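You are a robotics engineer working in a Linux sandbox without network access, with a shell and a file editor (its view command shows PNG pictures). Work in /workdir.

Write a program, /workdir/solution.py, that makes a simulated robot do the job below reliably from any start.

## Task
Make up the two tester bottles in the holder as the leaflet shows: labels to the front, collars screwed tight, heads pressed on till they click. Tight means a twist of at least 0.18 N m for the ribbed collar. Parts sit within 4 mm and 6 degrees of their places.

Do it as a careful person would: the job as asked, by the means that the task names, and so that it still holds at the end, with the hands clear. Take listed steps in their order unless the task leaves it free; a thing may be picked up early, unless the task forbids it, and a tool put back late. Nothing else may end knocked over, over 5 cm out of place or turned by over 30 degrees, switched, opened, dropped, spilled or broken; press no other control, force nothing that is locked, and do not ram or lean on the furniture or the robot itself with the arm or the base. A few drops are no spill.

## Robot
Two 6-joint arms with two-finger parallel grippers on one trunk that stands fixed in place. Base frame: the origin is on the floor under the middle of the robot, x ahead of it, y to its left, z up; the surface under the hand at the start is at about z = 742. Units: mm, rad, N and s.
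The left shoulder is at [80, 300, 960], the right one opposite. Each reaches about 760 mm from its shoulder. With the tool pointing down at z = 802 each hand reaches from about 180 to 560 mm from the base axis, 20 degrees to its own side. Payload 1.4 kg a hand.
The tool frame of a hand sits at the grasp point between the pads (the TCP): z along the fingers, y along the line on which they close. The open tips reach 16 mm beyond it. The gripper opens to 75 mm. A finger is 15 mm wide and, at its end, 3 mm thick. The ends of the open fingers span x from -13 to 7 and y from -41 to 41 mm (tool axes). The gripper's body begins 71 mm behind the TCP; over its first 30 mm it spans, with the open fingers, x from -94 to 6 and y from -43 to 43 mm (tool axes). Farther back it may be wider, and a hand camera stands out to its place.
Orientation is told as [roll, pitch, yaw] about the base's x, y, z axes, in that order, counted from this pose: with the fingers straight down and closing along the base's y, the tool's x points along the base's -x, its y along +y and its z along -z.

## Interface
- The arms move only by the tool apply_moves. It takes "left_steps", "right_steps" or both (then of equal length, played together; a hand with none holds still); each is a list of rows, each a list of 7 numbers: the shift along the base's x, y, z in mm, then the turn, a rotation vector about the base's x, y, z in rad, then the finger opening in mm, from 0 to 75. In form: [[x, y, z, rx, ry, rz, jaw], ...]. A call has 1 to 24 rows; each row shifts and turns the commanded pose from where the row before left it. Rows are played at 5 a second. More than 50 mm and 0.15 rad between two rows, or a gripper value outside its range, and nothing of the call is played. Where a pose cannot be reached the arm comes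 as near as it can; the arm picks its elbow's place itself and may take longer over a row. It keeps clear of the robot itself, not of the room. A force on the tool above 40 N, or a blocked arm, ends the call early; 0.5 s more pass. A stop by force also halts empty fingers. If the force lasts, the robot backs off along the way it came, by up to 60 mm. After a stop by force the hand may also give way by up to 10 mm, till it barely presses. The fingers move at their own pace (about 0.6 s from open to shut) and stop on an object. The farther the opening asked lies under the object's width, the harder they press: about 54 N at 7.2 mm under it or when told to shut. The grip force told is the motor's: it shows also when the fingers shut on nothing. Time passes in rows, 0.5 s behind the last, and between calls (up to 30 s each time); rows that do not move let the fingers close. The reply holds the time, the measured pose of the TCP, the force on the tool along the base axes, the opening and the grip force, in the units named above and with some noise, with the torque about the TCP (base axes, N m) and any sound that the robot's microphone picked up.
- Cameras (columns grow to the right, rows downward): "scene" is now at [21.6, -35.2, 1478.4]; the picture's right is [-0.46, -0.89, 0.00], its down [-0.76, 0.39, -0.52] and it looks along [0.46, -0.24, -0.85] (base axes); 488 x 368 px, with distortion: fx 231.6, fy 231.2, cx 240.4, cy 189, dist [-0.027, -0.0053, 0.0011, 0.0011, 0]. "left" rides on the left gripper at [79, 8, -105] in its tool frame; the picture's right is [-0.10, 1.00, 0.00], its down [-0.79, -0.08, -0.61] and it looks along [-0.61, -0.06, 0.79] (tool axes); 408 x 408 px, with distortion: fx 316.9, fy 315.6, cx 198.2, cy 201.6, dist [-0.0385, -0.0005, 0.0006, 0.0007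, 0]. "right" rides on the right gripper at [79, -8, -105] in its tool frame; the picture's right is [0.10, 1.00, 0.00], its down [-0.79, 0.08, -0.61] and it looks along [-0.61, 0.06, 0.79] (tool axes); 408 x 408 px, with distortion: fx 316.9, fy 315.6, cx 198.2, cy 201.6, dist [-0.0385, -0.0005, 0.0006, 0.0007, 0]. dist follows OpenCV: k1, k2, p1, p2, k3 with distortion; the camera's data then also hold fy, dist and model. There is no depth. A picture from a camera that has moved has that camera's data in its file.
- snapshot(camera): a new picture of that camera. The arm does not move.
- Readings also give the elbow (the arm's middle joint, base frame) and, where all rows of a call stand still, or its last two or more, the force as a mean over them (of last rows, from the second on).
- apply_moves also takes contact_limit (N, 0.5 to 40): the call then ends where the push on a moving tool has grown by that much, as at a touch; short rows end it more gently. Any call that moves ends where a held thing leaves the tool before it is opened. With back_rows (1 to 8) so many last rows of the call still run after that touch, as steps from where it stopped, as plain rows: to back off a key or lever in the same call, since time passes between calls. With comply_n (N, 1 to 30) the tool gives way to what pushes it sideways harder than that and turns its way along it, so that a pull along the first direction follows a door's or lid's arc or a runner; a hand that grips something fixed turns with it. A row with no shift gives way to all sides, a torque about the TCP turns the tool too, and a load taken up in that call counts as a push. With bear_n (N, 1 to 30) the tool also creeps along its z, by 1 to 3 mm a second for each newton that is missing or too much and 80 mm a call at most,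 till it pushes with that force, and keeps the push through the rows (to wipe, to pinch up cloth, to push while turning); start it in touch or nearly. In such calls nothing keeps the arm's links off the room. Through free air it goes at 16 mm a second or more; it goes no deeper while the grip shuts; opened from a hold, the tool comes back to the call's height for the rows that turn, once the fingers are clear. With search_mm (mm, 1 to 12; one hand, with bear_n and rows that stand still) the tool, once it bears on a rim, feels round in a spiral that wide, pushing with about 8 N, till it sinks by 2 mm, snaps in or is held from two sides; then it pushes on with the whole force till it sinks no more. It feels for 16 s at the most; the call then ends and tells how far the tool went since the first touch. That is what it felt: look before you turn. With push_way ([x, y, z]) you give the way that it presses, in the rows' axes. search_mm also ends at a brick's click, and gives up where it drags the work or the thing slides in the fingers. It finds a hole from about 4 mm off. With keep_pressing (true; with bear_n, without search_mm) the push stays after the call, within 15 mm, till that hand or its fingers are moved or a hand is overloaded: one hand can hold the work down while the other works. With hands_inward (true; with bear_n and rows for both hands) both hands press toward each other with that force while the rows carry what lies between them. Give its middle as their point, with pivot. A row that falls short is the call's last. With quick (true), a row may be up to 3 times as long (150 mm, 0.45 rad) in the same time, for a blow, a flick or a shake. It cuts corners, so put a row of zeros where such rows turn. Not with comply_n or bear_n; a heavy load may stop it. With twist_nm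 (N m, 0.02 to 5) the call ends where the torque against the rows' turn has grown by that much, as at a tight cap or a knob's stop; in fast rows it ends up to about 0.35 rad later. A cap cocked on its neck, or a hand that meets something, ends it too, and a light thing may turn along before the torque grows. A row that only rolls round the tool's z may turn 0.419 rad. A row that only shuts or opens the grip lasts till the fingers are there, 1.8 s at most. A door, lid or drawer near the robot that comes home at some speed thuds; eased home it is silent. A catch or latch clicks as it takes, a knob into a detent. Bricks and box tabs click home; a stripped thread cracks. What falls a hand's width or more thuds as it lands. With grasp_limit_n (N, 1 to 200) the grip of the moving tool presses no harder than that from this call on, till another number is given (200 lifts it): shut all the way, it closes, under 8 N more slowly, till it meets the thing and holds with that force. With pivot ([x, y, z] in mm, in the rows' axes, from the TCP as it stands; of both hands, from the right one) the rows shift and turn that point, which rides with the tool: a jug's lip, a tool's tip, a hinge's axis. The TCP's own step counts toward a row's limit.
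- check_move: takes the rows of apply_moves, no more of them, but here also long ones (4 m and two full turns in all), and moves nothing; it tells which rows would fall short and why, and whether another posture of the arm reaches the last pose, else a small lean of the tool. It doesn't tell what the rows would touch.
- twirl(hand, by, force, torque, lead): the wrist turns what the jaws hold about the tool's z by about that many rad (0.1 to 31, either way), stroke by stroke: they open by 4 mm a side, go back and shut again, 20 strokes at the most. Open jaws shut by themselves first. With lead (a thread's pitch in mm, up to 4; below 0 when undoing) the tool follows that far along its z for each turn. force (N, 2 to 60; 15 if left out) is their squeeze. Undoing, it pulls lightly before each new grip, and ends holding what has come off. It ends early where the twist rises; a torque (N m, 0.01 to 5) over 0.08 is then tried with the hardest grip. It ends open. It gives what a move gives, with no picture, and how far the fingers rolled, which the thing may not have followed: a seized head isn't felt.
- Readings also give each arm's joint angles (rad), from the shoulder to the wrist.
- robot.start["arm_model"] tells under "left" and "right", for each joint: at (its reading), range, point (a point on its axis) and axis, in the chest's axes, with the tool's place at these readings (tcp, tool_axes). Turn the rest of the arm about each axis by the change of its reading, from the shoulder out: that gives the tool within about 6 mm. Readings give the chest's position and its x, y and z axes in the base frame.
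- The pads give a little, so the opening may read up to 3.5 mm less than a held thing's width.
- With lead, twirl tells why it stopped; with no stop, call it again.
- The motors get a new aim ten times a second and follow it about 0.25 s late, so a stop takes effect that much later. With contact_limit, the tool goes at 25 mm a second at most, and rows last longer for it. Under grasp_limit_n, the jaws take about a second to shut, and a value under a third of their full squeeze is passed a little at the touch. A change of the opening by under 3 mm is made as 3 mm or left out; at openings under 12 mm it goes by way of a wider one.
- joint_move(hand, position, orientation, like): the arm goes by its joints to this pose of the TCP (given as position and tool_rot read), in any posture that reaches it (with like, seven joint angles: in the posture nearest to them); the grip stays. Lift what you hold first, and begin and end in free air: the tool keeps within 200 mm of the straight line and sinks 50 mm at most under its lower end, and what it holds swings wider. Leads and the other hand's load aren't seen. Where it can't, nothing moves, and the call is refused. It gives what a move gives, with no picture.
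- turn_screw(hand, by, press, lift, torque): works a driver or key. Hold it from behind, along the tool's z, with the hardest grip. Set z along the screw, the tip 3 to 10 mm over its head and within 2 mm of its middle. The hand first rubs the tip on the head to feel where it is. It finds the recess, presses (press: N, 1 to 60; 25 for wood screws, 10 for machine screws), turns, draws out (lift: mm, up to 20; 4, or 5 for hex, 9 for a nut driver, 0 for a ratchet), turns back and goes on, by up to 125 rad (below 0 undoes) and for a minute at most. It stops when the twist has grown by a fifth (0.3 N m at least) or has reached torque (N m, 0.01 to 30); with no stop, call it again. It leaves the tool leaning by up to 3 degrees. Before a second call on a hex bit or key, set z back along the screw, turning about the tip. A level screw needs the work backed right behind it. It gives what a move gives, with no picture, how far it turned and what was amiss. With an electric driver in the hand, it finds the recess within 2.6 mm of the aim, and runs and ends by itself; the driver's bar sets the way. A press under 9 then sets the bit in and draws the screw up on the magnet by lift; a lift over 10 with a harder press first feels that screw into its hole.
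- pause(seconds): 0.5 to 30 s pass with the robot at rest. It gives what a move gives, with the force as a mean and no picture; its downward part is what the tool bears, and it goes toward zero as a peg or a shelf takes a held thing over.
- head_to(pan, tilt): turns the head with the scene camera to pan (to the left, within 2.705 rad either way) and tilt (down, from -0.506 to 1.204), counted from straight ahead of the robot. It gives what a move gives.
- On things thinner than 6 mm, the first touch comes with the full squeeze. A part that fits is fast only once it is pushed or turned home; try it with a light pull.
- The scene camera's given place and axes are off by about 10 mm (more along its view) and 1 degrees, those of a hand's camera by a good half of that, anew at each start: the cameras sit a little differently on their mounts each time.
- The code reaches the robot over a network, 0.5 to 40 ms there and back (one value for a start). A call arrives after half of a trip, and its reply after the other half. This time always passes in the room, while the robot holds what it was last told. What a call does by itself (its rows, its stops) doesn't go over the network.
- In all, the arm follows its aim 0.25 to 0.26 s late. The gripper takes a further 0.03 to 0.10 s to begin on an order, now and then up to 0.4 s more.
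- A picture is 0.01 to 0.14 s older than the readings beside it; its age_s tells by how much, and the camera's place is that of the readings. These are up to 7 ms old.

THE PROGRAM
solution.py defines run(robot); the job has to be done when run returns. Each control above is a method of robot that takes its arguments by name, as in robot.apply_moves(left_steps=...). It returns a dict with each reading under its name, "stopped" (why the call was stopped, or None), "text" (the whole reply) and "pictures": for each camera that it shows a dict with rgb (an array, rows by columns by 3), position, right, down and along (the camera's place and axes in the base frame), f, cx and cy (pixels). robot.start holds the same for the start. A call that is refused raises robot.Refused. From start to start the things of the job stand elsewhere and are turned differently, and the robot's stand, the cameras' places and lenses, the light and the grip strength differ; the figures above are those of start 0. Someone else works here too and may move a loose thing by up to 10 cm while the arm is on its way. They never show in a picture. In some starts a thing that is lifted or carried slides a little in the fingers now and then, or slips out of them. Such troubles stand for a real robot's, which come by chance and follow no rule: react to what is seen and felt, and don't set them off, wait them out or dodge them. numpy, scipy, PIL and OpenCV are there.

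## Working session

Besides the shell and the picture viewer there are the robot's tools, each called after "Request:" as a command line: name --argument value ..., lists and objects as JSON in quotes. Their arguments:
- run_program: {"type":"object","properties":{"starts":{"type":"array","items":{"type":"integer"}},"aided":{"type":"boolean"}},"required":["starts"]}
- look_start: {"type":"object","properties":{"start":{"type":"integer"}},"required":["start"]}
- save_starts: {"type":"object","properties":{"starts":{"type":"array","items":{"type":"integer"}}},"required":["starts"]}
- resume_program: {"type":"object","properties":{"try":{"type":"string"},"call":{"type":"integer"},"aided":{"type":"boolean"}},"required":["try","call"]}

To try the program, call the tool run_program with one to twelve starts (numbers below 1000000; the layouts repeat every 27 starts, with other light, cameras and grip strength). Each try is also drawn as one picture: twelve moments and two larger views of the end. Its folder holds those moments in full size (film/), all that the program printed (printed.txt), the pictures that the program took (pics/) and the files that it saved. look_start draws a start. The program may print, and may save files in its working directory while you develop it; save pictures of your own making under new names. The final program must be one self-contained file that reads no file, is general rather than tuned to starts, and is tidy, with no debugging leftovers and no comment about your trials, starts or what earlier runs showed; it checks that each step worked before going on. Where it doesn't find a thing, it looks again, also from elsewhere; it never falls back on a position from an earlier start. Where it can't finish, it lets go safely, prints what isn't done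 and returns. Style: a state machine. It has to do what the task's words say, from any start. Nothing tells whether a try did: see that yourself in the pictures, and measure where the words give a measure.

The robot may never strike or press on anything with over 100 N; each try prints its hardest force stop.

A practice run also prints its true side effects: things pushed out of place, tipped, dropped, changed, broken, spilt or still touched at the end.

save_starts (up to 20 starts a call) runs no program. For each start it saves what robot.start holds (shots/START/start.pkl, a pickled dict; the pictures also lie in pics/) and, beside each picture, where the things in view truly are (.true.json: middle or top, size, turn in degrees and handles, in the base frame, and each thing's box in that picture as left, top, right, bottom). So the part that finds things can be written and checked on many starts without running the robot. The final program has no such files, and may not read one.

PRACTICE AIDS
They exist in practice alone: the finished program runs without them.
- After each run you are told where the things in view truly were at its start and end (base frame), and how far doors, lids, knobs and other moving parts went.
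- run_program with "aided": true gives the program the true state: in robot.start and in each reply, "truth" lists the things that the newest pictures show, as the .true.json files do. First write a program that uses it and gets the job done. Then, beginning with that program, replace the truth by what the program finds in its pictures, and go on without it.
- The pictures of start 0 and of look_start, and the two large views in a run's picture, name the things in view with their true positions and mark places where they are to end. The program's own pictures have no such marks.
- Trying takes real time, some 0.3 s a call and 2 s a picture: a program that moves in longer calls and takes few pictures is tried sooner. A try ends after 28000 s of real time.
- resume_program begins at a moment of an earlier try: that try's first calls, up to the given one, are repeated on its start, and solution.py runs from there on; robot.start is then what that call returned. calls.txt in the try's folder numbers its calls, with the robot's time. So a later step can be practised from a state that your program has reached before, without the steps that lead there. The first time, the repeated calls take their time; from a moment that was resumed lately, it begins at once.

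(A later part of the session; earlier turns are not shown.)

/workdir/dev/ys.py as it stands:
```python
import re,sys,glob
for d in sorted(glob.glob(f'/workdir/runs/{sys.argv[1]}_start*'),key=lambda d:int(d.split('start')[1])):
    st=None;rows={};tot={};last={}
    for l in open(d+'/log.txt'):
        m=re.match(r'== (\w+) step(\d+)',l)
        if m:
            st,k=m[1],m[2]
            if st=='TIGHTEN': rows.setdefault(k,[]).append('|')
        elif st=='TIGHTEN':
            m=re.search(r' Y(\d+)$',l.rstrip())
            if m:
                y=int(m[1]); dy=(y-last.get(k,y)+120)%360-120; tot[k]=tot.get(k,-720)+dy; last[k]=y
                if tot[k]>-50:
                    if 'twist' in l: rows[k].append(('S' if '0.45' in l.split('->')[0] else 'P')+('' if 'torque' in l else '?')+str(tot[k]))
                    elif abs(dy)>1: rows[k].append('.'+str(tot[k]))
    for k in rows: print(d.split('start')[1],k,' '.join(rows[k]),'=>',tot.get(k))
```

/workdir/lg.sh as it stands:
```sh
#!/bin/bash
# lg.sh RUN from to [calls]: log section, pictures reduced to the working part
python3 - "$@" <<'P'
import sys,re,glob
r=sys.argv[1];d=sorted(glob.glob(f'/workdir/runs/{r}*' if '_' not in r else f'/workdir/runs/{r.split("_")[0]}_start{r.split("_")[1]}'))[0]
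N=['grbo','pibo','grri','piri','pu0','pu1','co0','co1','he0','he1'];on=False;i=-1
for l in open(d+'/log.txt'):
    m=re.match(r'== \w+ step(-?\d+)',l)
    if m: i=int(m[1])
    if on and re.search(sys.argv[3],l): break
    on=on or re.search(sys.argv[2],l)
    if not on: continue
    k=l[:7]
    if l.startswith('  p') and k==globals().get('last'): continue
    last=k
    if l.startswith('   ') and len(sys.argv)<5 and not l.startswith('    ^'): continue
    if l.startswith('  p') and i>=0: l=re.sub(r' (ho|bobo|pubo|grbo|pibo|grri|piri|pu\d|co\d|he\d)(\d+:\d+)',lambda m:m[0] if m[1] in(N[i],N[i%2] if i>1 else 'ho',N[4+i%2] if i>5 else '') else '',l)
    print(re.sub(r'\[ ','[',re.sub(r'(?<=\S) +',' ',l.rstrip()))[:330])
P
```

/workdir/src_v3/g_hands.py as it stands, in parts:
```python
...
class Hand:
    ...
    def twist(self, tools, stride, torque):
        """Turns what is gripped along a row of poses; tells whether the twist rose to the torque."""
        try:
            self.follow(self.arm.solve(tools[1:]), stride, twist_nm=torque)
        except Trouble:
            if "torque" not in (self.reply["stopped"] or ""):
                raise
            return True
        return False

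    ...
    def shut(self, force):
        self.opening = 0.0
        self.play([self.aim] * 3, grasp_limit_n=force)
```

```bash
cd /workdir && cat src/d_world.py src/e_finder.py
```

```text
# --------------------------------------------------------------------------------------- world

BENCH_FRONT, BENCH_MIDDLE = 170.0, 450 * X
COLOURS = ("green", "pink")


class Thing:
    """Something on the bench. Its pose counts from the hand that holds it, or else from the room."""

    def __init__(self, world, name, shape):
        self.world, self.name, self.shape = world, name, shape
        self.slot = world.allot(np.zeros(6))
        self.nominal, self.hand, self.known = np.eye(4), None, False

    @property
    def local(self):
        return self.nominal @ from_twist(self.world.state[self.slot])

    @property
    def pose(self):
        return self.hand.pose @ self.local if self.hand else self.local

    def bodies(self):
        return [(self.shape, self.pose)]

    def jacobian(self):
        result = self.hand.jacobian() if self.hand else np.zeros((6, len(self.world.state)))
        result[:, self.slot] = adjoint(self.pose)
        return result


class Arm:
    """An arm's readings and the errors that lie between them and its true pose."""
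    PLAY = np.array([0.08, 0.08, 0.1, 0.14, 0.14, 0.2]) * DEG
    SAG_PER_NM = np.array([0, 0.02, 0.02, 0.33, 0.8, 0]) * DEG

    def __init__(self, world, name, start):
        self.world, self.name, self.side = world, name, 1 if name == "left" else -1
        self.zeros = world.allot(np.array([1, 1, 1, 2.5, 2.5, 2.5]) * DEG)
        self.sag = world.allot(np.array([0, 0.05, 0.08, 0.3, 0.5, 0]) * DEG)
        self.play = world.allot(self.PLAY)
        self.footing = world.allot(spread((0.4, 0.8, 0.4), 8))
        self.mount = world.allot(spread(0.35, (4, 4, 7)))
        self.foot = shift(SHOULDER_AXIS * [1, self.side, 1])
        self.joints = None
        self.take_readings(start)
        self.read_mount = inverse(self.read_pose) @ Picture(name, start["pictures"][name]).read_pose

    def take_readings(self, reply):
        axes = Rotation.from_euler("xyz", reply[self.name + "_tool_rot"]).as_matrix()
        self.gap = reply[self.name + "_finger_gap"]
        self.move_to(pose(axes, reply[self.name + "_position"]) @ POINTING_DOWN)

    def move_to(self, read_pose):
        joints = joints_for(self.side, read_pose)
        if self.joints is not None:
            travel = np.abs(joints - self.joints)
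            self.world.fade(self.play, self.PLAY, np.exp(-(travel + 0.3 * travel.max()) / 0.15 - 0.004))
        self.read_pose, self.joints = read_pose, joints

    def joint_errors(self, joints):
        state = self.world.state
        return state[self.zeros] + state[self.play] + (self.SAG_PER_NM + state[self.sag]) * gravity_torques(self.side, joints)

    def stand(self):
        return self.foot @ from_twist(self.world.state[self.footing]) @ inverse(self.foot)

    def frames(self, joints):
        """True frames of the links and the tool at these joint readings."""
        stand = self.stand()
        return [stand @ frame for frame in link_frames(self.side, joints + self.joint_errors(joints))]

    def solve(self, tool):
        """Joint readings at which the tool truly has this pose."""
        joints = joints_for(self.side, inverse(self.stand()) @ tool)
        return joints - self.joint_errors(joints - self.world.state[self.zeros])

    @property
    def pose(self):
        return self.frames(self.joints)[-1]

    def bearing(self, point):
        x, y, _ = point - origin(self.foot)
        return np.arctan2(y, x)

    @property
    def camera_mount(self):
        return self.read_mount @ from_twist(self.world.state[self.mount])

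    def bodies(self):
        """The fingers, whose outline the arm's own camera is set by."""
        tool = self.pose
        return [(shape, tool @ shift(side * self.gap / 2 * Y)) for side, shape in FINGERS.items()]

    def bulk(self):
        frames = self.frames(self.joints)
        return self.bodies() + [(PALM, frames[-1]), (HAND_CAMERA, frames[-1]), *zip(LINKS, frames[1:])]

    def joint_twists(self):
        frames = self.frames(self.joints)
        axes = (-self.side * Z, Y, Y, Y, -self.side * X, -self.side * Z)
        return np.column_stack([adjoint(frame)[:, :3] @ axis for frame, axis in zip(frames[:5] + frames[4:5], axes)])

    def jacobian(self):
        by_joint = self.joint_twists()
        result = np.zeros((6, len(self.world.state)))
        result[:, self.zeros] = result[:, self.play] = by_joint
        result[:, self.sag] = by_joint * gravity_torques(self.side, self.joints)
        result[:, self.footing] = adjoint(self.foot)
        return result


@dataclass
class Match:
    """How many edge points of a thing were due in a picture, and what share of them was there."""
    due: int = 0
    share: float = 0.0

    @property
    def sure(self):
        return self.due >= 15 and self.share >= 0.66

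    @property
    def good(self):
        return self.due >= 10 and self.share >= 0.55

    @property
    def bad(self):
        return self.due >= 10 and self.share < 0.4


class World:
    """Kalman filter over the errors of arms and cameras and the poses of the things."""

    def __init__(self, start):
        self.state, self.covariance = np.zeros(0), np.zeros((0, 0))
        self.random = np.random.default_rng(0)
        self.arms = {name: Arm(self, name, start) for name in ("left", "right")}
        self.head_mount = self.allot(spread(0.9, (7, 7, 12)))
        self.things = []
        self.table = self.add("table", TABLE)
        self.holder = self.add("holder", HOLDER)
        self.bottle_board = self.add("bottle board", BOTTLE_BOARD)
        self.pump_board = self.add("pump board", PUMP_BOARD)
        self.floor_heights = {self.holder: PLATE_TOP, self.bottle_board: BOARD_TOP, self.pump_board: BOARD_TOP}
        self.bottles = [self.add(colour + " bottle", bottle_shape(colour)) for colour in COLOURS]
        self.rings = [self.add(colour + " ring", ring_shape(colour)) for colour in COLOURS]
        self.pumps, self.collars, self.heads = ([self.add(name, shape) for _ in COLOURS] for name, shape in
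                                                (("pump", PUMP), ("collar", COLLAR), ("head", HEAD)))
        self.put(self.table, shift(742 * Z), spread(0, (0, 0, 8)))

    def allot(self, deviations):
        first = len(self.state)
        self.state = np.pad(self.state, (0, len(deviations)))
        self.covariance = np.diag(np.concatenate([np.diag(self.covariance), deviations ** 2]))
        return slice(first, len(self.state))

    def add(self, name, shape):
        self.things.append(Thing(self, name, shape))
        return self.things[-1]

    def other(self, arm):
        return self.arms["right" if arm.side > 0 else "left"]

    def stack_on(self, base):
        """A base with the parts that stand in line with it."""
        return [thing for thing in self.things if thing.known and not thing.hand
                and np.linalg.norm((origin(thing.pose) - origin(base.pose))[:2]) < 15]

    def remember(self):
        return self.state.copy(), self.covariance.copy(), [(t.nominal, t.hand, t.known) for t in self.things]

    def recall(self, memory):
        self.state, self.covariance = memory[0].copy(), memory[1].copy()
        for thing, kept in zip(self.things, memory[2]):
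            thing.nominal, thing.hand, thing.known = kept

    def fade(self, slot, deviations, kept):
        self.state[slot] *= kept
        self.covariance[slot] *= kept[:, None]
        self.covariance[:, slot] *= kept
        self.covariance[slot, slot] += np.diag(deviations ** 2 * (1 - kept ** 2))

    def loosen(self, thing, deviations, frame=None):
        """Admits that a thing may have moved by so much, along and about the axes of a frame."""
        into = np.eye(6) if frame is None else adjoint(inverse(thing.pose) @ frame)
        self.covariance[thing.slot, thing.slot] += into * deviations ** 2 @ into.T

    def jostle(self, things, deviations, frame):
        """Admits that some things may have moved together."""
        into = np.zeros((len(self.state), 6))
        for thing in things:
            into[thing.slot] = adjoint(inverse(thing.pose) @ frame)
        self.covariance = self.covariance + into * deviations ** 2 @ into.T

    def put(self, thing, at, deviations, beside=None, hand=None, frame=None):
        """Takes a thing to be at a pose, known that well from another thing or arm, or from the room."""
        follows = beside.jacobian() if beside else np.zeros((6, len(self.state)))
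        change = np.eye(len(self.state))
        change[thing.slot] = adjoint(inverse(at)) @ (follows - hand.jacobian() if hand else follows)
        self.covariance = change @ self.covariance @ change.T
        self.state[thing.slot] = 0
        thing.nominal, thing.hand, thing.known = inverse(hand.pose) @ at if hand else at, hand, True
        self.loosen(thing, deviations, frame)

    def lose(self, thing, near=None):
        """Takes a thing to be missing; its pose only tells where to begin the search."""
        self.put(thing, thing.pose if near is None else near, spread(0, 0))
        thing.known = False

    def on_bench(self, spots):
        """Whether spots lie on the clear part of the bench, between the robot and the leaflet."""
        behind = (spots - origin(self.holder.pose)[:2]) @ self.holder.pose[:2, 0] * self.holder.known
        return (spots[..., 0] > BENCH_FRONT) & (behind < BACKDROP.corners[:, 0].min() - 20)

    @staticmethod
    def edge_of(fixture, points):
        """How far points lie outside a fixture's nearest side, and which way that side faces."""
        sides = fixture.shape.box[[0, 1, 3, 4]] @ inverse(fixture.pose)
        beyond = points @ sides[:, :3].T + sides[:, 3]
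        return beyond.max(-1), sides[beyond.argmax(-1), :3]

    def riders(self, fixture):
        """The parts that stand on a fixture or hang in it."""
        return [thing for thing in self.things if fixture.known and fixture in self.floor_heights and thing.known
                and len(thing.shape.balls) and not thing.hand and self.edge_of(fixture, origin(thing.pose))[0] < 0]

    def stands_loose(self, thing):
        """Whether a thing rests on the table or on a board, and not in a seat or a hand."""
        return not thing.hand and carry(thing.pose, thing.shape.corners)[:, 2].min() < origin(self.table.pose)[2] + BOARD_TOP + 2

    def resting(self, shape, attitudes, spots, headings):
        """Poses of a shape that lies in these attitudes with its middle over these spots: on the table,
        on a fixture, or propped on a fixture's edge."""
        ground = np.column_stack([spots, np.full(len(spots), origin(self.table.pose)[2])])
        poses = shift(ground) @ turn(Z, headings) @ attitudes
        radius = shape.corners[:, 1].max()
        for fixture, height in self.floor_heights.items():
            if fixture.known and len(shape.balls):
                beyond, outward = self.edge_of(fixture, ground)
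                propped = (0 < beyond) & (beyond < radius) & (tilt(poses) < 0.1) & shape.round
                slope = propped * np.arctan(height / (0.9 * radius + np.abs(beyond)))
                rise = np.where(beyond <= 0, height, radius * np.sin(slope))
                poses = stepped(poses, np.hstack([np.cross(Z, outward) * slope[:, None], np.outer(rise, Z)]))
        return poses

    def set_down(self, thing, at, mm):
        """Takes a thing to rest about there; only upright and away from the fixtures' edges it is surely level."""
        length = np.ptp(thing.shape.corners, axis=0).max()
        propped = length < 60 and any(fixture.known and -7 < self.edge_of(fixture, origin(at))[0] < 25 for fixture in self.floor_heights)
        sway, rise = (min(10, 500 / length), 3) if propped or tilt(at) > 0.02 else (0.1, 0.15)
        self.put(thing, at, spread((sway, sway, 20), (mm, mm, rise)), self.table, frame=shift(carry(at, thing.shape.middle)))

    def relative(self, thing, other, frame):
        return adjoint(inverse(frame)) @ (thing.jacobian() - other.jacobian())

    def doubt(self, thing, other, frame):
        """Standard deviations of a thing's pose against another, as a twist in a frame."""
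        rows = self.relative(thing, other, frame)
        return np.sqrt(np.maximum(np.diag(rows @ self.covariance @ rows.T), 0))

    def tie(self, thing, other, at, deviations, frame=None):
        """Uses the knowledge that another thing keeps this one so near to a pose."""
        frame = at if frame is None else frame
        rows = self.relative(thing, other, frame)
        error = to_twist(inverse(frame) @ at @ inverse(thing.pose) @ frame)
        gain = self.covariance @ rows.T @ np.linalg.inv(rows @ self.covariance @ rows.T + np.diag(deviations ** 2))
        self.state = self.state + gain @ error
        self.covariance = self.covariance - gain @ rows @ self.covariance

    def camera_pose(self, picture):
        if picture.camera in self.arms:
            return self.arms[picture.camera].pose @ self.arms[picture.camera].camera_mount
        return picture.read_pose @ from_twist(self.state[self.head_mount])

    def camera_jacobian(self, picture):
        arm = self.arms.get(picture.camera)
        result = arm.jacobian() if arm else np.zeros((6, len(self.state)))
        result[:, arm.mount if arm else self.head_mount] = adjoint(self.camera_pose(picture))
        return result

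    def scenery(self, without=()):
        bodies = [(thing.shape, thing.pose) for thing in self.things if thing.known and thing not in without]
        return bodies + [(BACKDROP, self.holder.pose)] * self.holder.known

    def in_sight(self, camera, without=()):
        """All bodies that may show in a camera's pictures."""
        return self.scenery(without) + [body for arm in self.arms.values() for body in arm.bulk()
                                        if arm.name != camera or body[0] is not HAND_CAMERA]

    def outline(self, picture, subjects):
        """The subjects' outline, the subject of each of its points, and how the state moves the points."""
        bodies = [(index, body) for index, subject in enumerate(subjects) for body in subject.bodies()]
        outline = Outline(picture, self.camera_pose(picture), [body for _, body in bodies], self.in_sight(picture.camera),
                          [carry(arm.pose, (-15, 0, -18)) for arm in self.arms.values() if arm not in subjects])
        subject_of = np.array([index for index, _ in bodies])[outline.owner]
        camera = self.camera_jacobian(picture)
        motion = np.zeros((len(outline), 2, len(self.state)))
        for index, subject in enumerate(subjects):
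            motion[subject_of == index] = outline.by_twist[subject_of == index] @ (subject.jacobian() - camera)
        return outline, subject_of, motion

    def seek(self, picture, subjects):
        """Moves the state, within its doubt, to where the subjects roughly match the picture."""
        outline, subject_of, motion = self.outline(picture, subjects)
        share = np.minimum(1, 90 / np.bincount(subject_of, minlength=1).clip(1))[subject_of]
        rows = np.flatnonzero(self.random.random(len(outline)) < share)
        if len(rows) < 8:
            return
        values, vectors = np.linalg.eigh(self.covariance)
        root = vectors * np.sqrt(np.maximum(values, 0))
        moves, sizes, ways = np.linalg.svd(motion[rows].reshape(2 * len(rows), -1) @ root, full_matrices=False)
        moves, ways = (moves * sizes)[:, :12], ways[:12]
        pixels = np.percentile(np.abs(moves), 95, axis=0)
        if pixels[0] < 1:
            return
        trials = self.random.normal(size=(1200, 12)) * 1.3 * (pixels > 0.5)
        for _ in range(7):
            trials[0] = trials.mean(0)
            width = np.max(trials.std(0) * pixels)
            placed = outline.pixel[rows] + (trials @ moves.T).reshape(len(trials), -1, 2)
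            scores = outline.rough_match(rows, placed, np.clip(width / 3, 0.8, 5)).sum(1) - 0.5 * np.sum(trials ** 2, 1)
            best = trials[np.argsort(-scores)[:16]]
            if width < 1:
                break
            scatter = 0.45 * best.std(0) + 0.15 * trials.std(0)
            trials = best[self.random.integers(16, size=400) ** 2 // 16] + self.random.normal(size=(400, 12)) * scatter
        self.state = self.state + root @ (best[:4].mean(0) @ ways)

    def refine(self, picture, subjects, prior, width):
        """One robust step of the iterated update. Gives the pictures's information and the matches."""
        outline, subject_of, motion = self.outline(picture, subjects)
        size = len(self.state)
        if not len(outline):
            return np.zeros((size, size)), [Match() for _ in subjects]
        offsets, merits = outline.crossings(width)
        member = subject_of[:, None] == np.arange(len(subjects))
        swelling = member * outline.outward[:, None]
        rows = np.hstack([np.einsum("ni,nij->nj", outline.normal, motion), swelling])
        covariance = np.pad(self.covariance, (0, len(subjects)))
        covariance[size:, size:] = np.eye(len(subjects)) * 0.2 ** 2
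        variance = (0.25 ** 2 + (0.15 * picture.focal[0] / outline.reach) ** 2) * (2 + member.sum(0) / 25)[subject_of]
        change = np.pad(self.state - prior, (0, len(subjects)))
        offsets = offsets + (rows @ change)[:, None]
        each = np.arange(len(outline))
        for tolerance in np.geomspace(width / 2, 0.6, 5):
            misses = offsets - (rows @ change)[:, None]
            slack = np.hypot(tolerance, 0.25 * picture.focal[0] / outline.reach)
            votes = merits / (1 + (misses / slack[:, None]) ** 2 / 2) ** 2
            pick = votes.argmax(1)
            weighted = rows.T * (votes[each, pick] / variance)
            information = weighted @ rows
            change = covariance @ np.linalg.solve(np.eye(len(change)) + information @ covariance,
                                                  weighted @ offsets[each, pick])
        self.state = prior + change[:size]
        found = np.minimum(votes[each, pick] / 0.4, 1)
        own = information[size:, size:] + np.linalg.inv(covariance[size:, size:])
        information = information[:size, :size] - information[:size, size:] @ np.linalg.solve(own, information[size:, :size])
        return information, [Match(int(m.sum()), float(found[m].sum() / max(m.sum(), 1))) for m in member.T]

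    def observe(self, picture, subjects, seek=True):
        """Updates the filter from a picture of things or own fingers, leaving out those that don't match."""
        prior, matches = self.state, {}
        while subjects:
            if seek:
                self.seek(picture, subjects)
            for width in (5, 3, 3) if seek else (7, 5, 3, 3):
                information, found = self.refine(picture, subjects, prior, width)
            matches.update(zip(subjects, found))
            doubtful = [s for s in subjects if matches[s].due and not matches[s].good]
            if not doubtful:
                updated = self.covariance @ np.linalg.inv(np.eye(len(prior)) + information @ self.covariance)
                self.covariance = (updated + updated.T) / 2
                break
            self.state = prior
            subjects = [s for s in subjects if matches[s].good]
        return matches


# -------------------------------------------------------------------------------------- finding

@functools.cache
def surface(shape):
    """Points on the outside of a shape, with their normals and paints."""
    random, found = np.random.default_rng(0), []
    for way in unit(random.normal(size=(24, 3))):
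        eye = shape.middle + 1000 * way
        rays = unit(random.uniform(shape.corners.min(0), shape.corners.max(0), (120, 3)) - eye)
        depth, paint, normal, _ = cast([(shape, np.eye(4))], eye, rays)
        met = np.isfinite(depth)
        found.append(np.column_stack([eye + rays[met] * depth[met, None], normal[met], paint[met]]))
    rows = random.permutation(np.vstack(found))[:300]
    return rows[:, :3], rows[:, 3:6], rows[:, 6].astype(int)


def misfit(tone, paint, normal):
    return np.sum(((tone - lit(paint, normal)) / PAINT_SPREAD[paint]) ** 2, -1)


class Finder:
    """Finds things where a picture's colours are not explained by what is known so far."""
    STRIDE = 3

    def __init__(self, world, picture):
        self.world, self.picture = world, picture
        self.depth = self.tone = self.rival = None

    def explain(self):
        """Works out for each pixel the depth of what is known, and the misfit that a new thing has to beat."""
        picture, camera = self.picture, self.world.camera_pose(self.picture)
        grid = np.stack(np.meshgrid(*(np.arange(1.0, size, self.STRIDE) for size in picture.size)), -1)
        rays = picture.rays(grid.reshape(-1, 2)) @ camera[:3, :3].T
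        depth, paint, normal, _ = cast(self.world.in_sight(picture.camera), origin(camera), rays)
        depth = np.minimum(depth, 1e4)
        ahead = np.all(np.abs((origin(camera) + rays * depth[:, None])[:, :2] - (430, 0)) < (230, 500), 1)
        known = ahead & (paint != PAINT["other"])
        offsets = sample(picture.tone, grid).reshape(-1, 3) - lit(paint, normal)
        self.tone = picture.tone - np.median(offsets[known] if known.any() else offsets, 0)

        def full(values):
            return cv2.resize(values.reshape(*grid.shape[:2], -1).astype(np.float32), tuple(picture.size),
                              interpolation=cv2.INTER_NEAREST)

        as_known = np.sum(((self.tone - full(lit(paint, normal))) / full(PAINT_SPREAD[paint])) ** 2, -1)
        as_any = np.min([misfit(self.tone, each, 0.7 * Z) for name, each in PAINT.items() if name != "other"], 0)
        self.depth, self.rival = full(depth), np.minimum(np.minimum(as_known, as_any + 6), 12)

    def scores(self, shape, poses):
        """For each pose, how far a shape's paints show inside its outline and not around it; 1 at best."""
        points, normals, paints = surface(shape)
        camera = self.world.camera_pose(self.picture)
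        sight, normals = carry(poses, points) - origin(camera), normals @ np.swapaxes(poses[:, :3, :3], 1, 2)
        pixels, reach = self.picture.project(sight @ camera[:3, :3]), np.linalg.norm(sight, axis=-1)

        def evidence(at, paint, normal, distance):
            column, row = np.moveaxis(np.clip(at.round(), 0, self.picture.size - 1).astype(int), -1, 0)
            shown = self.picture.shows(at, 0) & (distance < self.depth[row, column] + 15)
            return shown * np.tanh((self.rival[row, column] - misfit(self.tone[row, column], paint, normal)) / 3)

        facing = np.maximum(-np.sum(sight * normals, -1), 0) / np.sqrt(np.bincount(paints))[paints]
        inside = np.sum(facing * evidence(pixels, paints, normals, reach).clip(-0.2), 1) / facing.sum(1)
        ways = compass(16)[:, :2]
        outermost = np.take_along_axis(pixels, (pixels @ ways.T).argmax(1)[..., None], 1)
        outermost = np.hstack([outermost, (outermost + np.roll(outermost, 1, 1)) / 2])
        around = outermost + np.vstack([ways, ways]) * (2 + 6 * self.picture.focal[0] / reach.mean(1))[:, None, None]
        return inside - 1.5 * np.maximum(evidence(around, shape.paint, 0.7 * Z, 0), 0).mean(1)

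    def guesses(self, shape, near, radius):
        """The likeliest resting poses of a shape, by a particle search over place and heading."""
        random, camera = self.world.random, self.world.camera_pose(self.picture)
        row, column = np.nonzero(self.rival - misfit(self.tone, shape.paint, 0.7 * Z) > 2)
        rays = self.picture.rays(np.column_stack([column, row]).astype(float)) @ camera[:3, :3].T
        attitude = random.integers(-1, len(shape.attitudes), len(rays)).clip(0)
        headings = random.uniform(0, 2 * np.pi, len(rays))
        key, middle = np.moveaxis(carry(turn(Z, headings) @ shape.attitudes[attitude],
                                        [shape.solids[0].corners.mean(0), shape.middle]), 1, 0)
        drop = origin(self.world.table.pose)[2] + BOARD_TOP / 2 + key[:, 2] - origin(camera)[2]
        spots = (origin(camera) + rays * (drop / np.minimum(rays[:, 2], -0.01))[:, None] + middle - key)[:, :2]

        def allowed(places):
            return (np.linalg.norm(places - near[:2], axis=1) < radius) & self.world.on_bench(places)

        inside = np.flatnonzero(allowed(spots))
        if not len(inside):
            return []
        size = np.ptp(shape.corners, axis=0)[:2].min()
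        _, cell, crowd = np.unique((spots[inside] / size).round(), axis=0, return_inverse=True, return_counts=True)
        chance = 1 / np.sqrt(crowd[cell.ravel()])
        drawn = random.choice(inside, 1000 + 600 * len(shape.attitudes), p=chance / chance.sum())
        trials, attitude = np.column_stack([spots, headings])[drawn], attitude[drawn]
        for scatter, kept in ((0.15, 60), (0.15, 40), (0.08, 24), (0.04, 16), (0.02, 12)):
            trials = trials + random.normal(size=trials.shape) * scatter * (size, size, 2.5)
            poses = self.world.resting(shape, shape.attitudes[attitude], trials[:, :2], trials[:, 2])
            scores, best = self.scores(shape, poses) - ~allowed(trials[:, :2]), []
            left = np.where(scores > scores.max() - 0.25 - 4 * scatter, scores, -np.inf)
            while len(best) < kept and np.isfinite(left.max()):
                best.append(left.argmax())
                spins = shape.round and abs(shape.attitudes[attitude[best[-1]], 2, 2]) > 0.9
                alike = ((np.abs(wrap(trials[:, 2] - trials[best[-1], 2])) < 0.6) | spins) & (attitude == attitude[best[-1]])
                left[alike & (np.linalg.norm(trials[:, :2] - trials[best[-1], :2], axis=1) < 0.7 * size)] = -np.inf
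            trials, attitude = np.repeat(trials[best], 40, 0), np.repeat(attitude[best], 40, 0)
        return [poses[index] for index in best if scores[index] > 0.2]

    def try_out(self, thing, guess):
        """Fits a thing to the picture from a guess; gives how well its edges and its colours match."""
        close = self.picture.camera != "scene" and thing not in self.world.floor_heights
        self.world.set_down(thing, guess, 6 if close else 30)
        match = self.world.observe(self.picture, [thing], seek=close)[thing]
        return match, self.scores(thing.shape, thing.pose[None])[0]

    def find(self, thing, near, radius):
        """Looks for a thing within a radius of a point, and enters it in the world if it matches.
        What stood on it goes along."""
        world, results = self.world, []
        before = world.remember()
        riders = {rider: inverse(thing.pose) @ rider.pose for rider in world.riders(thing)}
        for each in (thing, *riders):
            each.known = False
        bare = world.remember()
        self.explain()
        for guess in self.guesses(thing.shape, near, radius):
            match, score = self.try_out(thing, guess)
            if match.sure and score > (0.25 if self.picture.camera == "scene" else 0.42):
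                results.append((match.share + score - 0.25 * min(tilt(guess), 1), world.remember()))
            world.recall(bare)
        world.recall(max(results, key=lambda result: result[0])[1] if results else before)
        for rider, place in riders.items() if results else ():
            world.put(rider, thing.pose @ place, spread((0.2, 0.2, 2), (1, 1, 0.3)), thing)
        return bool(results)
```

```bash
cd /workdir && grep -n -E '^!!|^==' runs/029_start0/log.txt | awk '/!!/{print prev " | " $0} {if(!/!!/)prev=$0}' | cut -c1-200; grep -E '^==|find' runs/029_start0/log.txt | head -40 | cut -c1-160; python3 dev/ys.py 029
```

```text
125:== PICK step0 green bottle call37 cpu23 | 129:!! Trouble it is not where it was
171:== INSERT step0 green bottle call62 cpu29 | 172:!! Trouble the right arm is at the end of its reach
177:== SET_ASIDE step0 green bottle call65 cpu29 | 180:!! Trouble no free way for the left arm
385:== PICK step3 pink ring call217 cpu64 | 392:!! Trouble it is not where it was
897:== RELEASE step8 head call596 cpu131 | 899:!! Trouble the right arm is at the end of its reach
900:== RECOVER step8 head call597 cpu131 | 903:!! Trouble the right arm is at the end of its reach
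904:== RECOVER step8 head call599 cpu131 | 907:!! Trouble the right arm is at the end of its reach
908:== RECOVER step8 head call601 cpu131 | 911:!! Trouble the right arm is at the end of its reach
912:== RECOVER step8 head call603 cpu131 | 915:!! Trouble the right arm is at the end of its reach
916:== RECOVER step8 head call605 cpu131 | 919:!! Trouble the right arm is at the end of its reach
920:== RECOVER step8 head call607 cpu131 | 923:!! Trouble the right arm is at the end of its reach
924:== RECOVER step8 head call609 cpu131 | 927:!! Trouble the right arm is at the end of its reach
928:== RECOVER step8 head call611 cpu131 | 931:!! Trouble the right arm is at the end of its reach
932:== FINISH step8 head call613 cpu131 | 934:!! Trouble no free way for the right arm
== SURVEY step0 green bottle call0 cpu0
  find ho True [ 396.1 -203.9  744.2] h-14 t0 
  find pubo True [ 360.7 -458.6  744.1] h-14 t0 ([362.0, -462.0, 826.0], -104.0, 0)
  find grbo True [535.3 -21.1 744.5] h120 t0 ([530.0, -23.0, 830.0], 27.0, 0)
  find pibo True [536.1  65.6 744.5] h-13 t0 ([531.0, 63.0, 830.0], -104.0, 0)
  find bobo True [478.3  24.7 744.4] h-13 t0 
  find grbo True [537.6 -21.5 744.4] h119 t0 ([530.0, -23.0, 830.0], 27.0, 0)
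  find pibo True [532.2  65.  752.4] h-11 t0 ([531.0, 63.0, 830.0], -104.0, 0)
== INSPECT step0 green bottle call12 cpu9
  find grri True [405.   70.  748.7] h61 t16 ([397.0, 76.0, 753.0], -99.0, 16)
  find piri True [377.8 -34.9 747.8] h-133 t16 ([371.0, -28.0, 753.0], 112.0, 15)
  find co0 True [ 345.  -380.6  751.9] h-114 t0 ([342.0, -377.0, 760.0], -104.0, 0)
  find co1 True [ 332.6 -431.4  751.9] h147 t0 ([329.0, -428.0, 760.0], -104.0, 0)
  find he0 True [ 320.7 -480.1  751.9] h-14 t0 ([305.0, -473.0, 761.0], -104.0, 0)
  find he1 False [ 362.8 -465.9  743.6] h-14 t0 ([305.0, -473.0, 761.0], -104.0, 0)
  find he1 True [ 308.7 -528.7  751.9] h-14 t0 ([293.0, -522.0, 761.0], -104.0, 0)
== CHOOSE step0 green bottle call36 cpu23
== PICK step0 green bottle call37 cpu23
== RECOVER step0 green bottle call40 cpu24
== CHOOSE step0 green bottle call43 cpu24
== LOCATE step0 green bottle call44 cpu24
  find grbo True [533.5 -25.5 750.4] h-62 t0 ([530.0, -23.0, 830.0], 27.0, 0)
== PICK step0 green bottle call47 cpu26
== CHOOSE step0 green bottle call56 cpu27
== CARRY step0 green bottle call57 cpu28
== INSERT step0 green bottle call62 cpu29
== RECOVER step0 green bottle call62 cpu29
== SET_ASIDE step0 green bottle call65 cpu29
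== RECOVER step0 green bottle call67 cpu30
== CHOOSE step0 green bottle call72 cpu30
== CARRY step0 green bottle call73 cpu30
== SET_ASIDE step0 green bottle call73 cpu30
== CHOOSE step0 green bottle call86 cpu32
  find pubo False [ 366.7 -465.6  744.2] h-14 t0 
== PICK step0 green bottle call87 cpu33
== CHOOSE step0 green bottle call97 cpu43
== SET_ASIDE step0 green bottle call98 cpu43
== CHOOSE step0 green bottle call112 cpu45
== PICK step0 green bottle call113 cpu45
== CHOOSE step0 green bottle call124 cpu46
0 6 | S15 P16 .6 P9 => 9
0 7 | S12 P17 .14 P16 P19 => 19
1 6 | S15 .8 P11 .1 P11 P12 P13 => 13
1 7 | S15 .0 P9 .-4 P9 P12 P14 => 14
2 6 | S13 P14 P16 => 16
2 7 | S?42 S41 P42 => 42
4 6 | S27 P27 P27 => 27
4 7 | S14 .1 P10 .3 P13 P14 P16 => 16
6 6 | S13 P15 P17 => 16
6 7 | S12 P14 P19 .15 P16 .-22 P11 P14 P16 => 16
9 6 | S13 .-17 P11 P12 .17 P18 => 18
9 7 | S17 P17 P20 => 20
11 6 | S13 P39 P39 P40 => 40
11 7 | S12 P17 P18 P19 => 19
19 6 | S13 P15 P16 P17 => 17
19 7 | S?-27 S20 P20 P22 => 21
20 6 | S14 .2 P10 .3 P10 P12 P13 => 13
20 7 | S12 P14 .5 P11 .-3 P17 .8 P10 .-10 P10 .6 P11 .7 P13 P14 P16 => 15
22 6 | S13 .-6 P11 .-6 P13 .-6 P11 .4 .-3 P11 .-12 P12 .3 P11 .4 P14 P15 P16 => 16
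22 7 | S13 P15 P17 => 17
25 6 | S15 .7 P12 .-10 P13 .5 P11 .6 P10 .3 P11 .3 P11 .-6 .-13 P13 .6 P12 .8 P11 P12 P13 P18 P19 P20 => 20
25 7 | S12 .5 P10 P16 P17 P17 P18 P19 P18 P18 P19 P20 P20 => 20
26 6 | S13 P25 P31 .26 P26 P26 => 26
26 7 | S12 .5 P9 .7 P9 .2 P26 .7 P9 .-1 P9 .-5 P15 .12 P13 .4 P9 => 9
```

```bash
cd /workdir && cat dev/ys.py; ./lg.sh 029_26 'TIGHTEN step7' 'CHOOSE' c | tail -62 | sed -E 's/ -> \[[^]]*\]//; s/grasp_limit_n/G/; s/twist_nm/T/' | cut -c1-150 | grep -v lag
```

```text
import re,sys,glob
for d in sorted(glob.glob(f'/workdir/runs/{sys.argv[1]}_start*'),key=lambda d:int(d.split('start')[1])):
    st=None;rows={};tot={};last={}
    for l in open(d+'/log.txt'):
        m=re.match(r'== (\w+) step(\d+)',l)
        if m:
            st,k=m[1],m[2]
            if st=='TIGHTEN': rows.setdefault(k,[]).append('|')
        elif st=='TIGHTEN':
            m=re.search(r' Y(\d+)$',l.rstrip())
            if m:
                y=int(m[1]); dy=(y-last.get(k,y)+120)%360-120; tot[k]=tot.get(k,-720)+dy; last[k]=y
                if tot[k]>-50:
                    if 'twist' in l: rows[k].append(('S' if '0.45' in l.split('->')[0] else 'P')+('' if 'torque' in l else '?')+str(tot[k]))
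                    elif abs(dy)>1: rows[k].append('.'+str(tot[k]))
    for k in rows: print(d.split('start')[1],k,' '.join(rows[k]),'=>',tot.get(k))
   c437 t566 r n3 d[0. 0. 0.] r[0. 0. 0.] j0 {'G': 45} F[0. 0. 0.5] M[-0.02, 0.0, -0.02] g30.9/40.4 Y16
   c438 t572 r n23 d[0.1 5.9 -2.1] r[-1.2 1.4 -110.1] j0 {'T': 0.45} F[-2.3 -1.8 0.3] M[0.02, -0.05, 0.08] g30.9/40.5 Y125
   c439 t573 r n2 d[0. 0. 0.] r[0. 0. 0.] j48 F[0.9 0.9 1.3] M[-0.02, 0.0, -0.01] g47.9/0.0 Y125
   c440 t576 r n16 d[0. -5.5 0.8] r[1.1 -1.3 110.1] j48 F[-3.8 -0.1 -0.7] M[-0.03, -0.05, -0.08] g47.9/0.1 Y125
   c441 t578 r n3 d[0. 0. 0.] r[0. 0. 0.] j0 {'G': 45} F[0.2 0.6 0.1] M[0.01, -0.03, 0.01] g30.9/40.2 Y125
   c442 t583 r n23 d[-0. 5.6 -1.6] r[-1.3 1.4 -110.1] j0 {'T': 0.45} F[-2.5 -3. -0.2] M[-0.01, -0.05, 0.07] g30.9/39.8 Y235
   c443 t584 r n2 d[0. 0. 0.] r[0. 0. 0.] j48 F[-2.7 -2.2 -1.2] M[0.02, 0.0, 0.01] g47.9/0.0 Y235
   c444 t588 r n16 d[-0.2 -5.6 1.3] r[1.2 -1.3 110.1] j48 F[-5.5 -0.5 -2. ] M[-0.02, -0.05, -0.05] g47.9/0.0 Y235
   c445 t590 r n3 d[0. 0. 0.] r[0. 0. 0.] j0 {'G': 45} F[2. 0.7 0.4] M[-0.01, 0.0, -0.03] g31.0/40.7 Y235
   c446 t595 r n23 d[0.2 5.5 -1.9] r[-1.2 1.3 -110.1] j0 {'T': 0.45} F[-3.3 -2.8 0.2] M[0.02, -0.05, 0.05] g31.0/40.0 Y344
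   c447 t597 r n2 d[0. 0. 0.] r[0. 0. 0.] j48 F[0.3 0.3 0.2] M[-0.03, 0.0, 0.02] g48.0/0.1 Y344
   c448 t600 r n16 d[-0.1 -5.6 1.1] r[1.1 -1.3 110.1] j48 F[-4. 0.1 -0.9] M[-0.04, -0.03, -0.06] g48.0/0.0 Y344
   c449 t602 r n3 d[0. 0. 0.] r[0. 0. 0.] j0 {'G': 45} F[1. 0.6 0. ] M[-0.02, 0.0, -0.02] g31.0/39.7 Y344
   c450 t607 r n23 d[0.2 5.8 -2.1] r[-1.2 1.3 -110.1] j0 {'T': 0.45} F[-3.2 -1.4 1.1] M[0.02, 0.0, 0.03] g31.0/40.2 Y93
   c451 t608 r n2 d[0. 0. 0.] r[0. 0. 0.] j48 F[-1.7 -0.9 -0.5] M[0.02, 0.01, 0.05] g48.1/0.1 Y93
   c452 t612 r n16 d[-0. -5.7 1. ] r[1.2 -1.3 110. ] j48 F[-3.8 0. -1.3] M[-0.02, -0.01, -0.02] g48.1/0.0 Y93
   c453 t614 r n3 d[0. 0. 0.] r[0. 0. 0.] j0 {'G': 45} F[-1.2 -0.4 -0.5] M[0.01, -0.01, -0.02] g31.0/39.9 Y93
   c454 t619 r n23 d[0.2 5.3 -1.8] r[-1.1 1.3 -110.1] j0 {'T': 0.45} F[-2.2 -1.9 1. ] M[0.02, 0.06, 0.01] g31.0/39.9 Y202
   c455 t620 r n2 d[0. 0. 0.] r[0. 0. 0.] j48 F[0. 0.2 -0.9] M[0.0, -0.02, 0.02] g48.0/0.2 Y202
   c456 t624 r n16 d[-0.2 -5.6 1.3] r[1.1 -1.2 110.2] j48 F[-4.6 0.5 -1.5] M[0.0, -0.04, -0.05] g48.0/0.0 Y202
   c457 t626 r n3 d[0. 0. 0.] r[0. 0. 0.] j0 {'G': 45} F[-0.8 -0.3 -0.1] M[-0.01, 0.03, -0.02] g31.0/40.2 Y202
   c458 t630 r n23 d[0.2 5.7 -1.7] r[-1.1 1.3 -110.1] j0 {'T': 0.45} F[3.8 1.2 1.5] M[0.04, 0.04, -0.02] g31.0/40.1 stopped in row 18 (right hand): th
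   c459 t631 r n2 d[0. 0. 0.] r[0. 0. 0.] j48 F[2.6 1.1 0. ] M[-0.02, -0.01, 0.07] g48.0/0.1 Y281
   c460 t634 r n12 d[-0.2 -5.5 0.3] r[1.5 -0.6 78.7] j48 F[-5.1 0.1 -1.9] M[0.04, -0.05, -0.01] g48.0/0.0 Y281
   c461 t636 r n3 d[0. 0. 0.] r[0. 0. 0.] j0 {'G': 45} F[2.4 0.5 1. ] M[-0.02, 0.05, 0.01] g31.3/40.2 Y274
   c462 t638 r n24 d[-1.4 2.5 -0.5] r[-0.6 0.6 -44.5] j0 {'T': 0.38} F[-2. 0.5 0.1] M[0.06, 0.0, 0.09] g31.0/40.0 stopped in row 6 (right hand): the t
   c463 t640 r n2 d[0. 0. 0.] r[0. 0. 0.] j48 F[-0.4 0.1 2.5] M[0.06, -0.02, 0.09] g48.1/0.0 Y276
   c464 t640 r n2 d[2.6 -2.4 0.4] r[-0.3 -0.2 6.8] j48 F[3.7 1.5 0.9] M[-0.05, 0.02, -0.06] g48.1/0.0 Y276
   c465 t642 r n3 d[0. 0. 0.] r[0. 0. 0.] j0 {'G': 45} F[-0.3 0.3 -0.9] M[0.04, -0.04, 0.01] g31.2/40.3 Y277
   c466 t644 r n24 d[-2.1 2.3 -0.5] r[-0.5 0.7 -44.5] j0 {'T': 0.38} F[-1.7 0. 0.6] M[0.02, -0.03, 0.03] g31.2/40.2 stopped in row 5 (right hand): the
   c467 t645 r n2 d[0. 0. 0.] r[0. 0. 0.] j48 F[-2.1 -0.5 -0.2] M[0.0, -0.01, 0.03] g48.1/0.1 Y278
   c468 t646 r n2 d[0.6 -0.9 0.5] r[0.5 0.7 4.5] j48 F[-2.5 0.3 -0.3] M[-0.04, -0.05, 0.01] g48.1/0.0 Y278
   c469 t648 r n3 d[0. 0. 0.] r[0. 0. 0.] j0 {'G': 45} F[-1.6 -1.1 0.5] M[-0.01, -0.01, -0.01] g31.0/39.7 Y271
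   c470 t654 r n24 d[-1.4 2.3 -0.8] r[-0.5 0.6 -44.6] j0 {'T': 0.38} F[-1.1 0.6 1.1] M[0.0, -0.01, 0.05] g31.0/40.3 stopped in row 16 (right hand): th
   c471 t655 r n2 d[0. 0. 0.] r[0. 0. 0.] j48 F[0. -0.2 0.8] M[0.04, -0.01, 0.04] g48.0/0.0 Y276
   c472 t657 r n5 d[0.1 -2.8 -1.1] r[0.1 0. 24.6] j48 F[-3.3 -0.3 -0.4] M[-0.03, -0.05, -0.01] g48.0/0.1 Y276
   c473 t658 r n3 d[0. 0. 0.] r[0. 0. 0.] j0 {'G': 45} F[0.8 -0.1 0.2] M[-0.01, -0.04, 0.01] g31.0/40.4 Y276
   c474 t660 r n24 d[-1.8 2.4 -0.3] r[-0.5 0.6 -44.5] j0 {'T': 0.38} F[-1.3 -0.7 -0.1] M[0.02, -0.02, 0.04] g31.0/40.0 stopped in row 5 (right hand): 
   c475 t661 r n2 d[0. 0. 0.] r[0. 0. 0.] j48 F[-3.3 -0.4 0.1] M[0.0, 0.02, 0.04] g48.1/0.0 Y278
   c476 t662 r n2 d[1.1 -0.7 0.6] r[0.4 0.6 4.8] j48 F[-2.8 0.2 -0.4] M[-0.03, -0.02, 0.0] g48.1/0.2 Y278
   c477 t664 r n3 d[0. 0. 0.] r[0. 0. 0.] j0 {'G': 45} F[0.4 0.7 0.9] M[0.0, 0.01, -0.02] g30.8/40.7 Y268
   c478 t669 r n24 d[-1.8 2.2 -0.6] r[-0.5 0.6 -44.6] j0 {'T': 0.38} F[-3.2 -0.9 0.5] M[0.02, 0.01, 0.03] g29.8/34.4 stopped in row 13 (right hand): t
   c479 t670 r n2 d[0. 0. 0.] r[0. 0. 0.] j48 F[-2.8 0.2 -0.8] M[-0.02, 0.01, 0.04] g47.9/0.0 Y264
   c480 t671 r n4 d[-0.2 -3.6 0.3] r[-0. 0.3 20. ] j48 F[-2. 0.9 -0.2] M[-0.06, -0.04, -0.06] g47.9/0.0 Y264
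   c481 t673 r n3 d[0. 0. 0.] r[0. 0. 0.] j0 {'G': 45} F[0.2 0.4 0.8] M[0.03, -0.03, 0.0] g30.4/39.8 Y265
   c482 t679 r n24 d[-1.7 2.3 -0.7] r[-0.6 0.6 -44.5] j0 {'T': 0.38} F[0.6 0.6 0.1] M[0.0, 0.0, 0.05] g30.1/37.6 stopped in row 16 (right hand): the t
   c483 t680 r n2 d[0. 0. 0.] r[0. 0. 0.] j48 F[0. 0.5 -0.7] M[0.01, -0.01, 0.05] g48.1/0.1 Y284
   c484 t682 r n5 d[0.7 -2.4 -0.4] r[0.1 -0.1 25.9] j48 F[-3.2 -0.4 -1.5] M[-0.04, 0.0, 0.0] g48.1/0.0 Y284
   c485 t684 r n3 d[0. 0. 0.] r[0. 0. 0.] j0 {'G': 45} F[-0.4 -0.1 -0.1] M[-0.01, -0.07, 0.07] g31.0/40.1 Y281
   c486 t685 r n24 d[-1.5 2.7 -0.6] r[-0.6 0.7 -44.5] j0 {'T': 0.38} F[-3.4 0.2 0.1] M[-0.02, -0.04, 0.0] g31.0/40.1 stopped in row 4 (right hand): th
   c487 t686 r n2 d[0. 0. 0.] r[0. 0. 0.] j48 F[-2.2 0.1 -0.3] M[0.01, 0.01, 0.04] g48.0/0.0 Y282
   c488 t687 r n2 d[1.2 1. 0.4] r[0.5 0.7 1.3] j48 F[-4.3 0.5 -1.4] M[0.01, -0.05, -0.07] g48.0/0.0 Y282
   c489 t689 r n3 d[0. 0. 0.] r[0. 0. 0.] j0 {'G': 45} F[-0.4 -0.4 0.1] M[0.01, -0.03, 0.02] g31.0/40.4 Y273
   c490 t691 r n24 d[-1.8 2.1 -0.9] r[-0.5 0.6 -44.6] j0 {'T': 0.38} F[-0.5 1. 0.2] M[0.03, -0.02, 0.06] g31.0/40.0 stopped in row 6 (right hand): the
   c491 t692 r n2 d[0. 0. 0.] r[0. 0. 0.] j48 F[-1.4 -0.3 -0.3] M[0.02, -0.02, 0.06] g48.1/0.0 Y278
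   c492 t694 r n5 d[-6.4 -13. 42.5] r[-0.1 -0.1 -0.1] j48 F[1. 0.7 -0.9] M[-0.05, -0.02, 0.0] g48.1/0.1 Y278
  p184 r pibo120:99 pu166:94 co1124:91 seat[-0.2 0.1 0.6] ax[-0. -0.] btilt0.3 T[-4.9 11.3 0.6] T[-5.1 10.9 0.1]
```

```bash
cd /workdir && ls runs/029_start26 | head -20; cat runs/029_start26/printed.txt | tail -20 | cut -c1-600; ls dev; grep -n -E 'c4(70|71|78|79|82|83) ' runs/029_start26/log.txt | cut -c1-420
```

```text
calls.txt
film
film.png
log.txt
pics
printed.txt
solution.py
st
head for the green bottle: its nozzle points another way than it seemed
head for the green bottle: its nozzle points another way than it seemed
head for the green bottle: its nozzle points another way than it seemed
Both testers are made up.
ba0.py
bulk.py
core.py
e1.py
e10.py
e11.py
e12.py
e2.py
e3.py
e4.py
e5.py
e6.py
e7.py
e8.py
e9.py
exlib.py
fb.py
fdbg.py
fe.py
fing.py
fit0.py
fitshape.py
fr.py
fs1.py
fs2.py
g.json
hy.py
kerr.py
kin.py
mont.py
moved.py
ortho.py
ov.py
sb.py
show0.py
sl.py
t10.py
t11.py
t12.py
t13.py
t14.py
t2.py
t3.py
t4.py
t5.py
t6.py
t7.py
t8.py
t9.py
t_ik.py
tr.py
truecam.py
x_body.py
ys.py
ys2.py
z_dev.py
zoom.py
680:   c470 t654 r n24 d[-1.4  2.3 -0.8] r[ -0.5   0.6 -44.6] j0 {'twist_nm': 0.38} -> [ 428.5 -175.9  925.8] F[-1.1  0.6  1.1] M[0.0, -0.01, 0.05] g31.0/40.3 stopped in row 16 (right hand): the torque grew by the amount asked; t  Y295
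681:   c471 t655 r n2 d[0. 0. 0.] r[0. 0. 0.] j48  -> [ 428.9 -175.4  926.1] F[ 0.  -0.2  0.8] M[0.04, -0.01, 0.04] g48.0/0.0   Y276
688:   c478 t669 r n24 d[-1.8  2.2 -0.6] r[ -0.5   0.6 -44.6] j0 {'twist_nm': 0.38} -> [ 428.8 -175.1  924.4] F[-3.2 -0.9  0.5] M[0.02, 0.01, 0.03] g29.8/34.4 stopped in row 13 (right hand): the torque grew by the amount asked; t  Y278
689:   c479 t670 r n2 d[0. 0. 0.] r[0. 0. 0.] j48  -> [ 428.6 -175.5  924.1] F[-2.8  0.2 -0.8] M[-0.02, 0.01, 0.04] g47.9/0.0   Y264
692:   c482 t679 r n24 d[-1.7  2.3 -0.7] r[ -0.6   0.6 -44.5] j0 {'twist_nm': 0.38} -> [ 427.9 -176.3  925.1] F[0.6 0.6 0.1] M[0.0, 0.0, 0.05] g30.1/37.6 stopped in row 16 (right hand): the torque grew by the amount asked; t  Y284
693:   c483 t680 r n2 d[0. 0. 0.] r[0. 0. 0.] j48  -> [ 427.5 -176.3  924.8] F[ 0.   0.5 -0.7] M[0.01, -0.01, 0.05] g48.1/0.1   Y284
```

```bash
cd /workdir && python3 dev/ys.py 025; python3 dev/ys.py 027; sed -n '470,471p' runs/029_start26/calls.txt | cut -c1-400
```

```text
5 6 | S15 P16 P16 P22 P31 P32 P32 => 32
5 7 | S15 P16 P16 => 16
7 6 | S13 P14 P14 => 14
7 7 | S19 P43 P42 P43 => 42
8 6 | S14 P14 P15 => 14
8 7 | S14 P15 P15 => 15
9 6 | S14 .7 P8 .-4 P7 P8 P9 => 9
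9 7 | S14 P15 P16 => 16
10 6 | S12 .9 P11 P11 => 11
10 7 | S13 P13 .-20 | S37 P37 P37 => 37
11 6 | S12 .7 P8 .2 P5 .0 P9 P11 P13 => 12
11 7 | S13 P13 P13 => 13
12 6 | S13 .-13 P9 .4 P7 P11 P12 => 12
12 7 | S17 P18 P19 => 19
15 6 | S?-23 S16 .0 .-22 P8 .-6 P11 P11 P11 P12 P11 P12 => 12
15 7 | S14 .8 .-17 P6 P8 P10 => 10
16 6 | S15 .-3 P6 P12 P12 P12 => 12
16 7 | S19 .14 P14 P15 => 15
17 6 | S17 .11 P11 P12 => 11
17 7 | S13 P15 P15 => 15
18 6 | S13 .6 P8 .4 P8 .-3 P12 .-10 P6 P8 P9 => 9
18 7 | S15 P15 P14 .2 P9 .-7 P6 .0 P6 P8 P10 P10 P12 P13 | S17 P17 P17 => 17
23 6 | S12 P13 P14 => 13
23 7 | S15 .-6 P6 .-8 P6 P8 P10 => 10
2 6 | S14 P17 P18 P20 => 20
3 6 | S15 P16 P17 => 16
3 7 | S15 .7 P13 .5 P14 P15 P16 P15 P16 P17 => 17
11 6 | S13 P16 P18 => 18
11 7 | S13 .9 P13 P15 => 15
13 6 | S12 P13 P13 => 13
13 7 | S12 .0 P10 .-3 P9 .4 P9 .1 P10 .-6 P11 P13 P33 P32 P33 => 33
21 6 | S13 P14 P16 => 16
21 7 | S?-25 S37 .-11 P12 P12 P14 => 14
24 6 | S13 P14 P14 P15 P15 P16 P16 P16 P17 P36 P41 P42 P42 => 42
24 7 | S15 P21 P22 P22 => 22
25 6 | S13 P18 P20 P21 => 20
25 7 | S12 P12 P15 P16 P15 => 15
470 654.0 s apply_moves
471 655.1 s apply_moves
```

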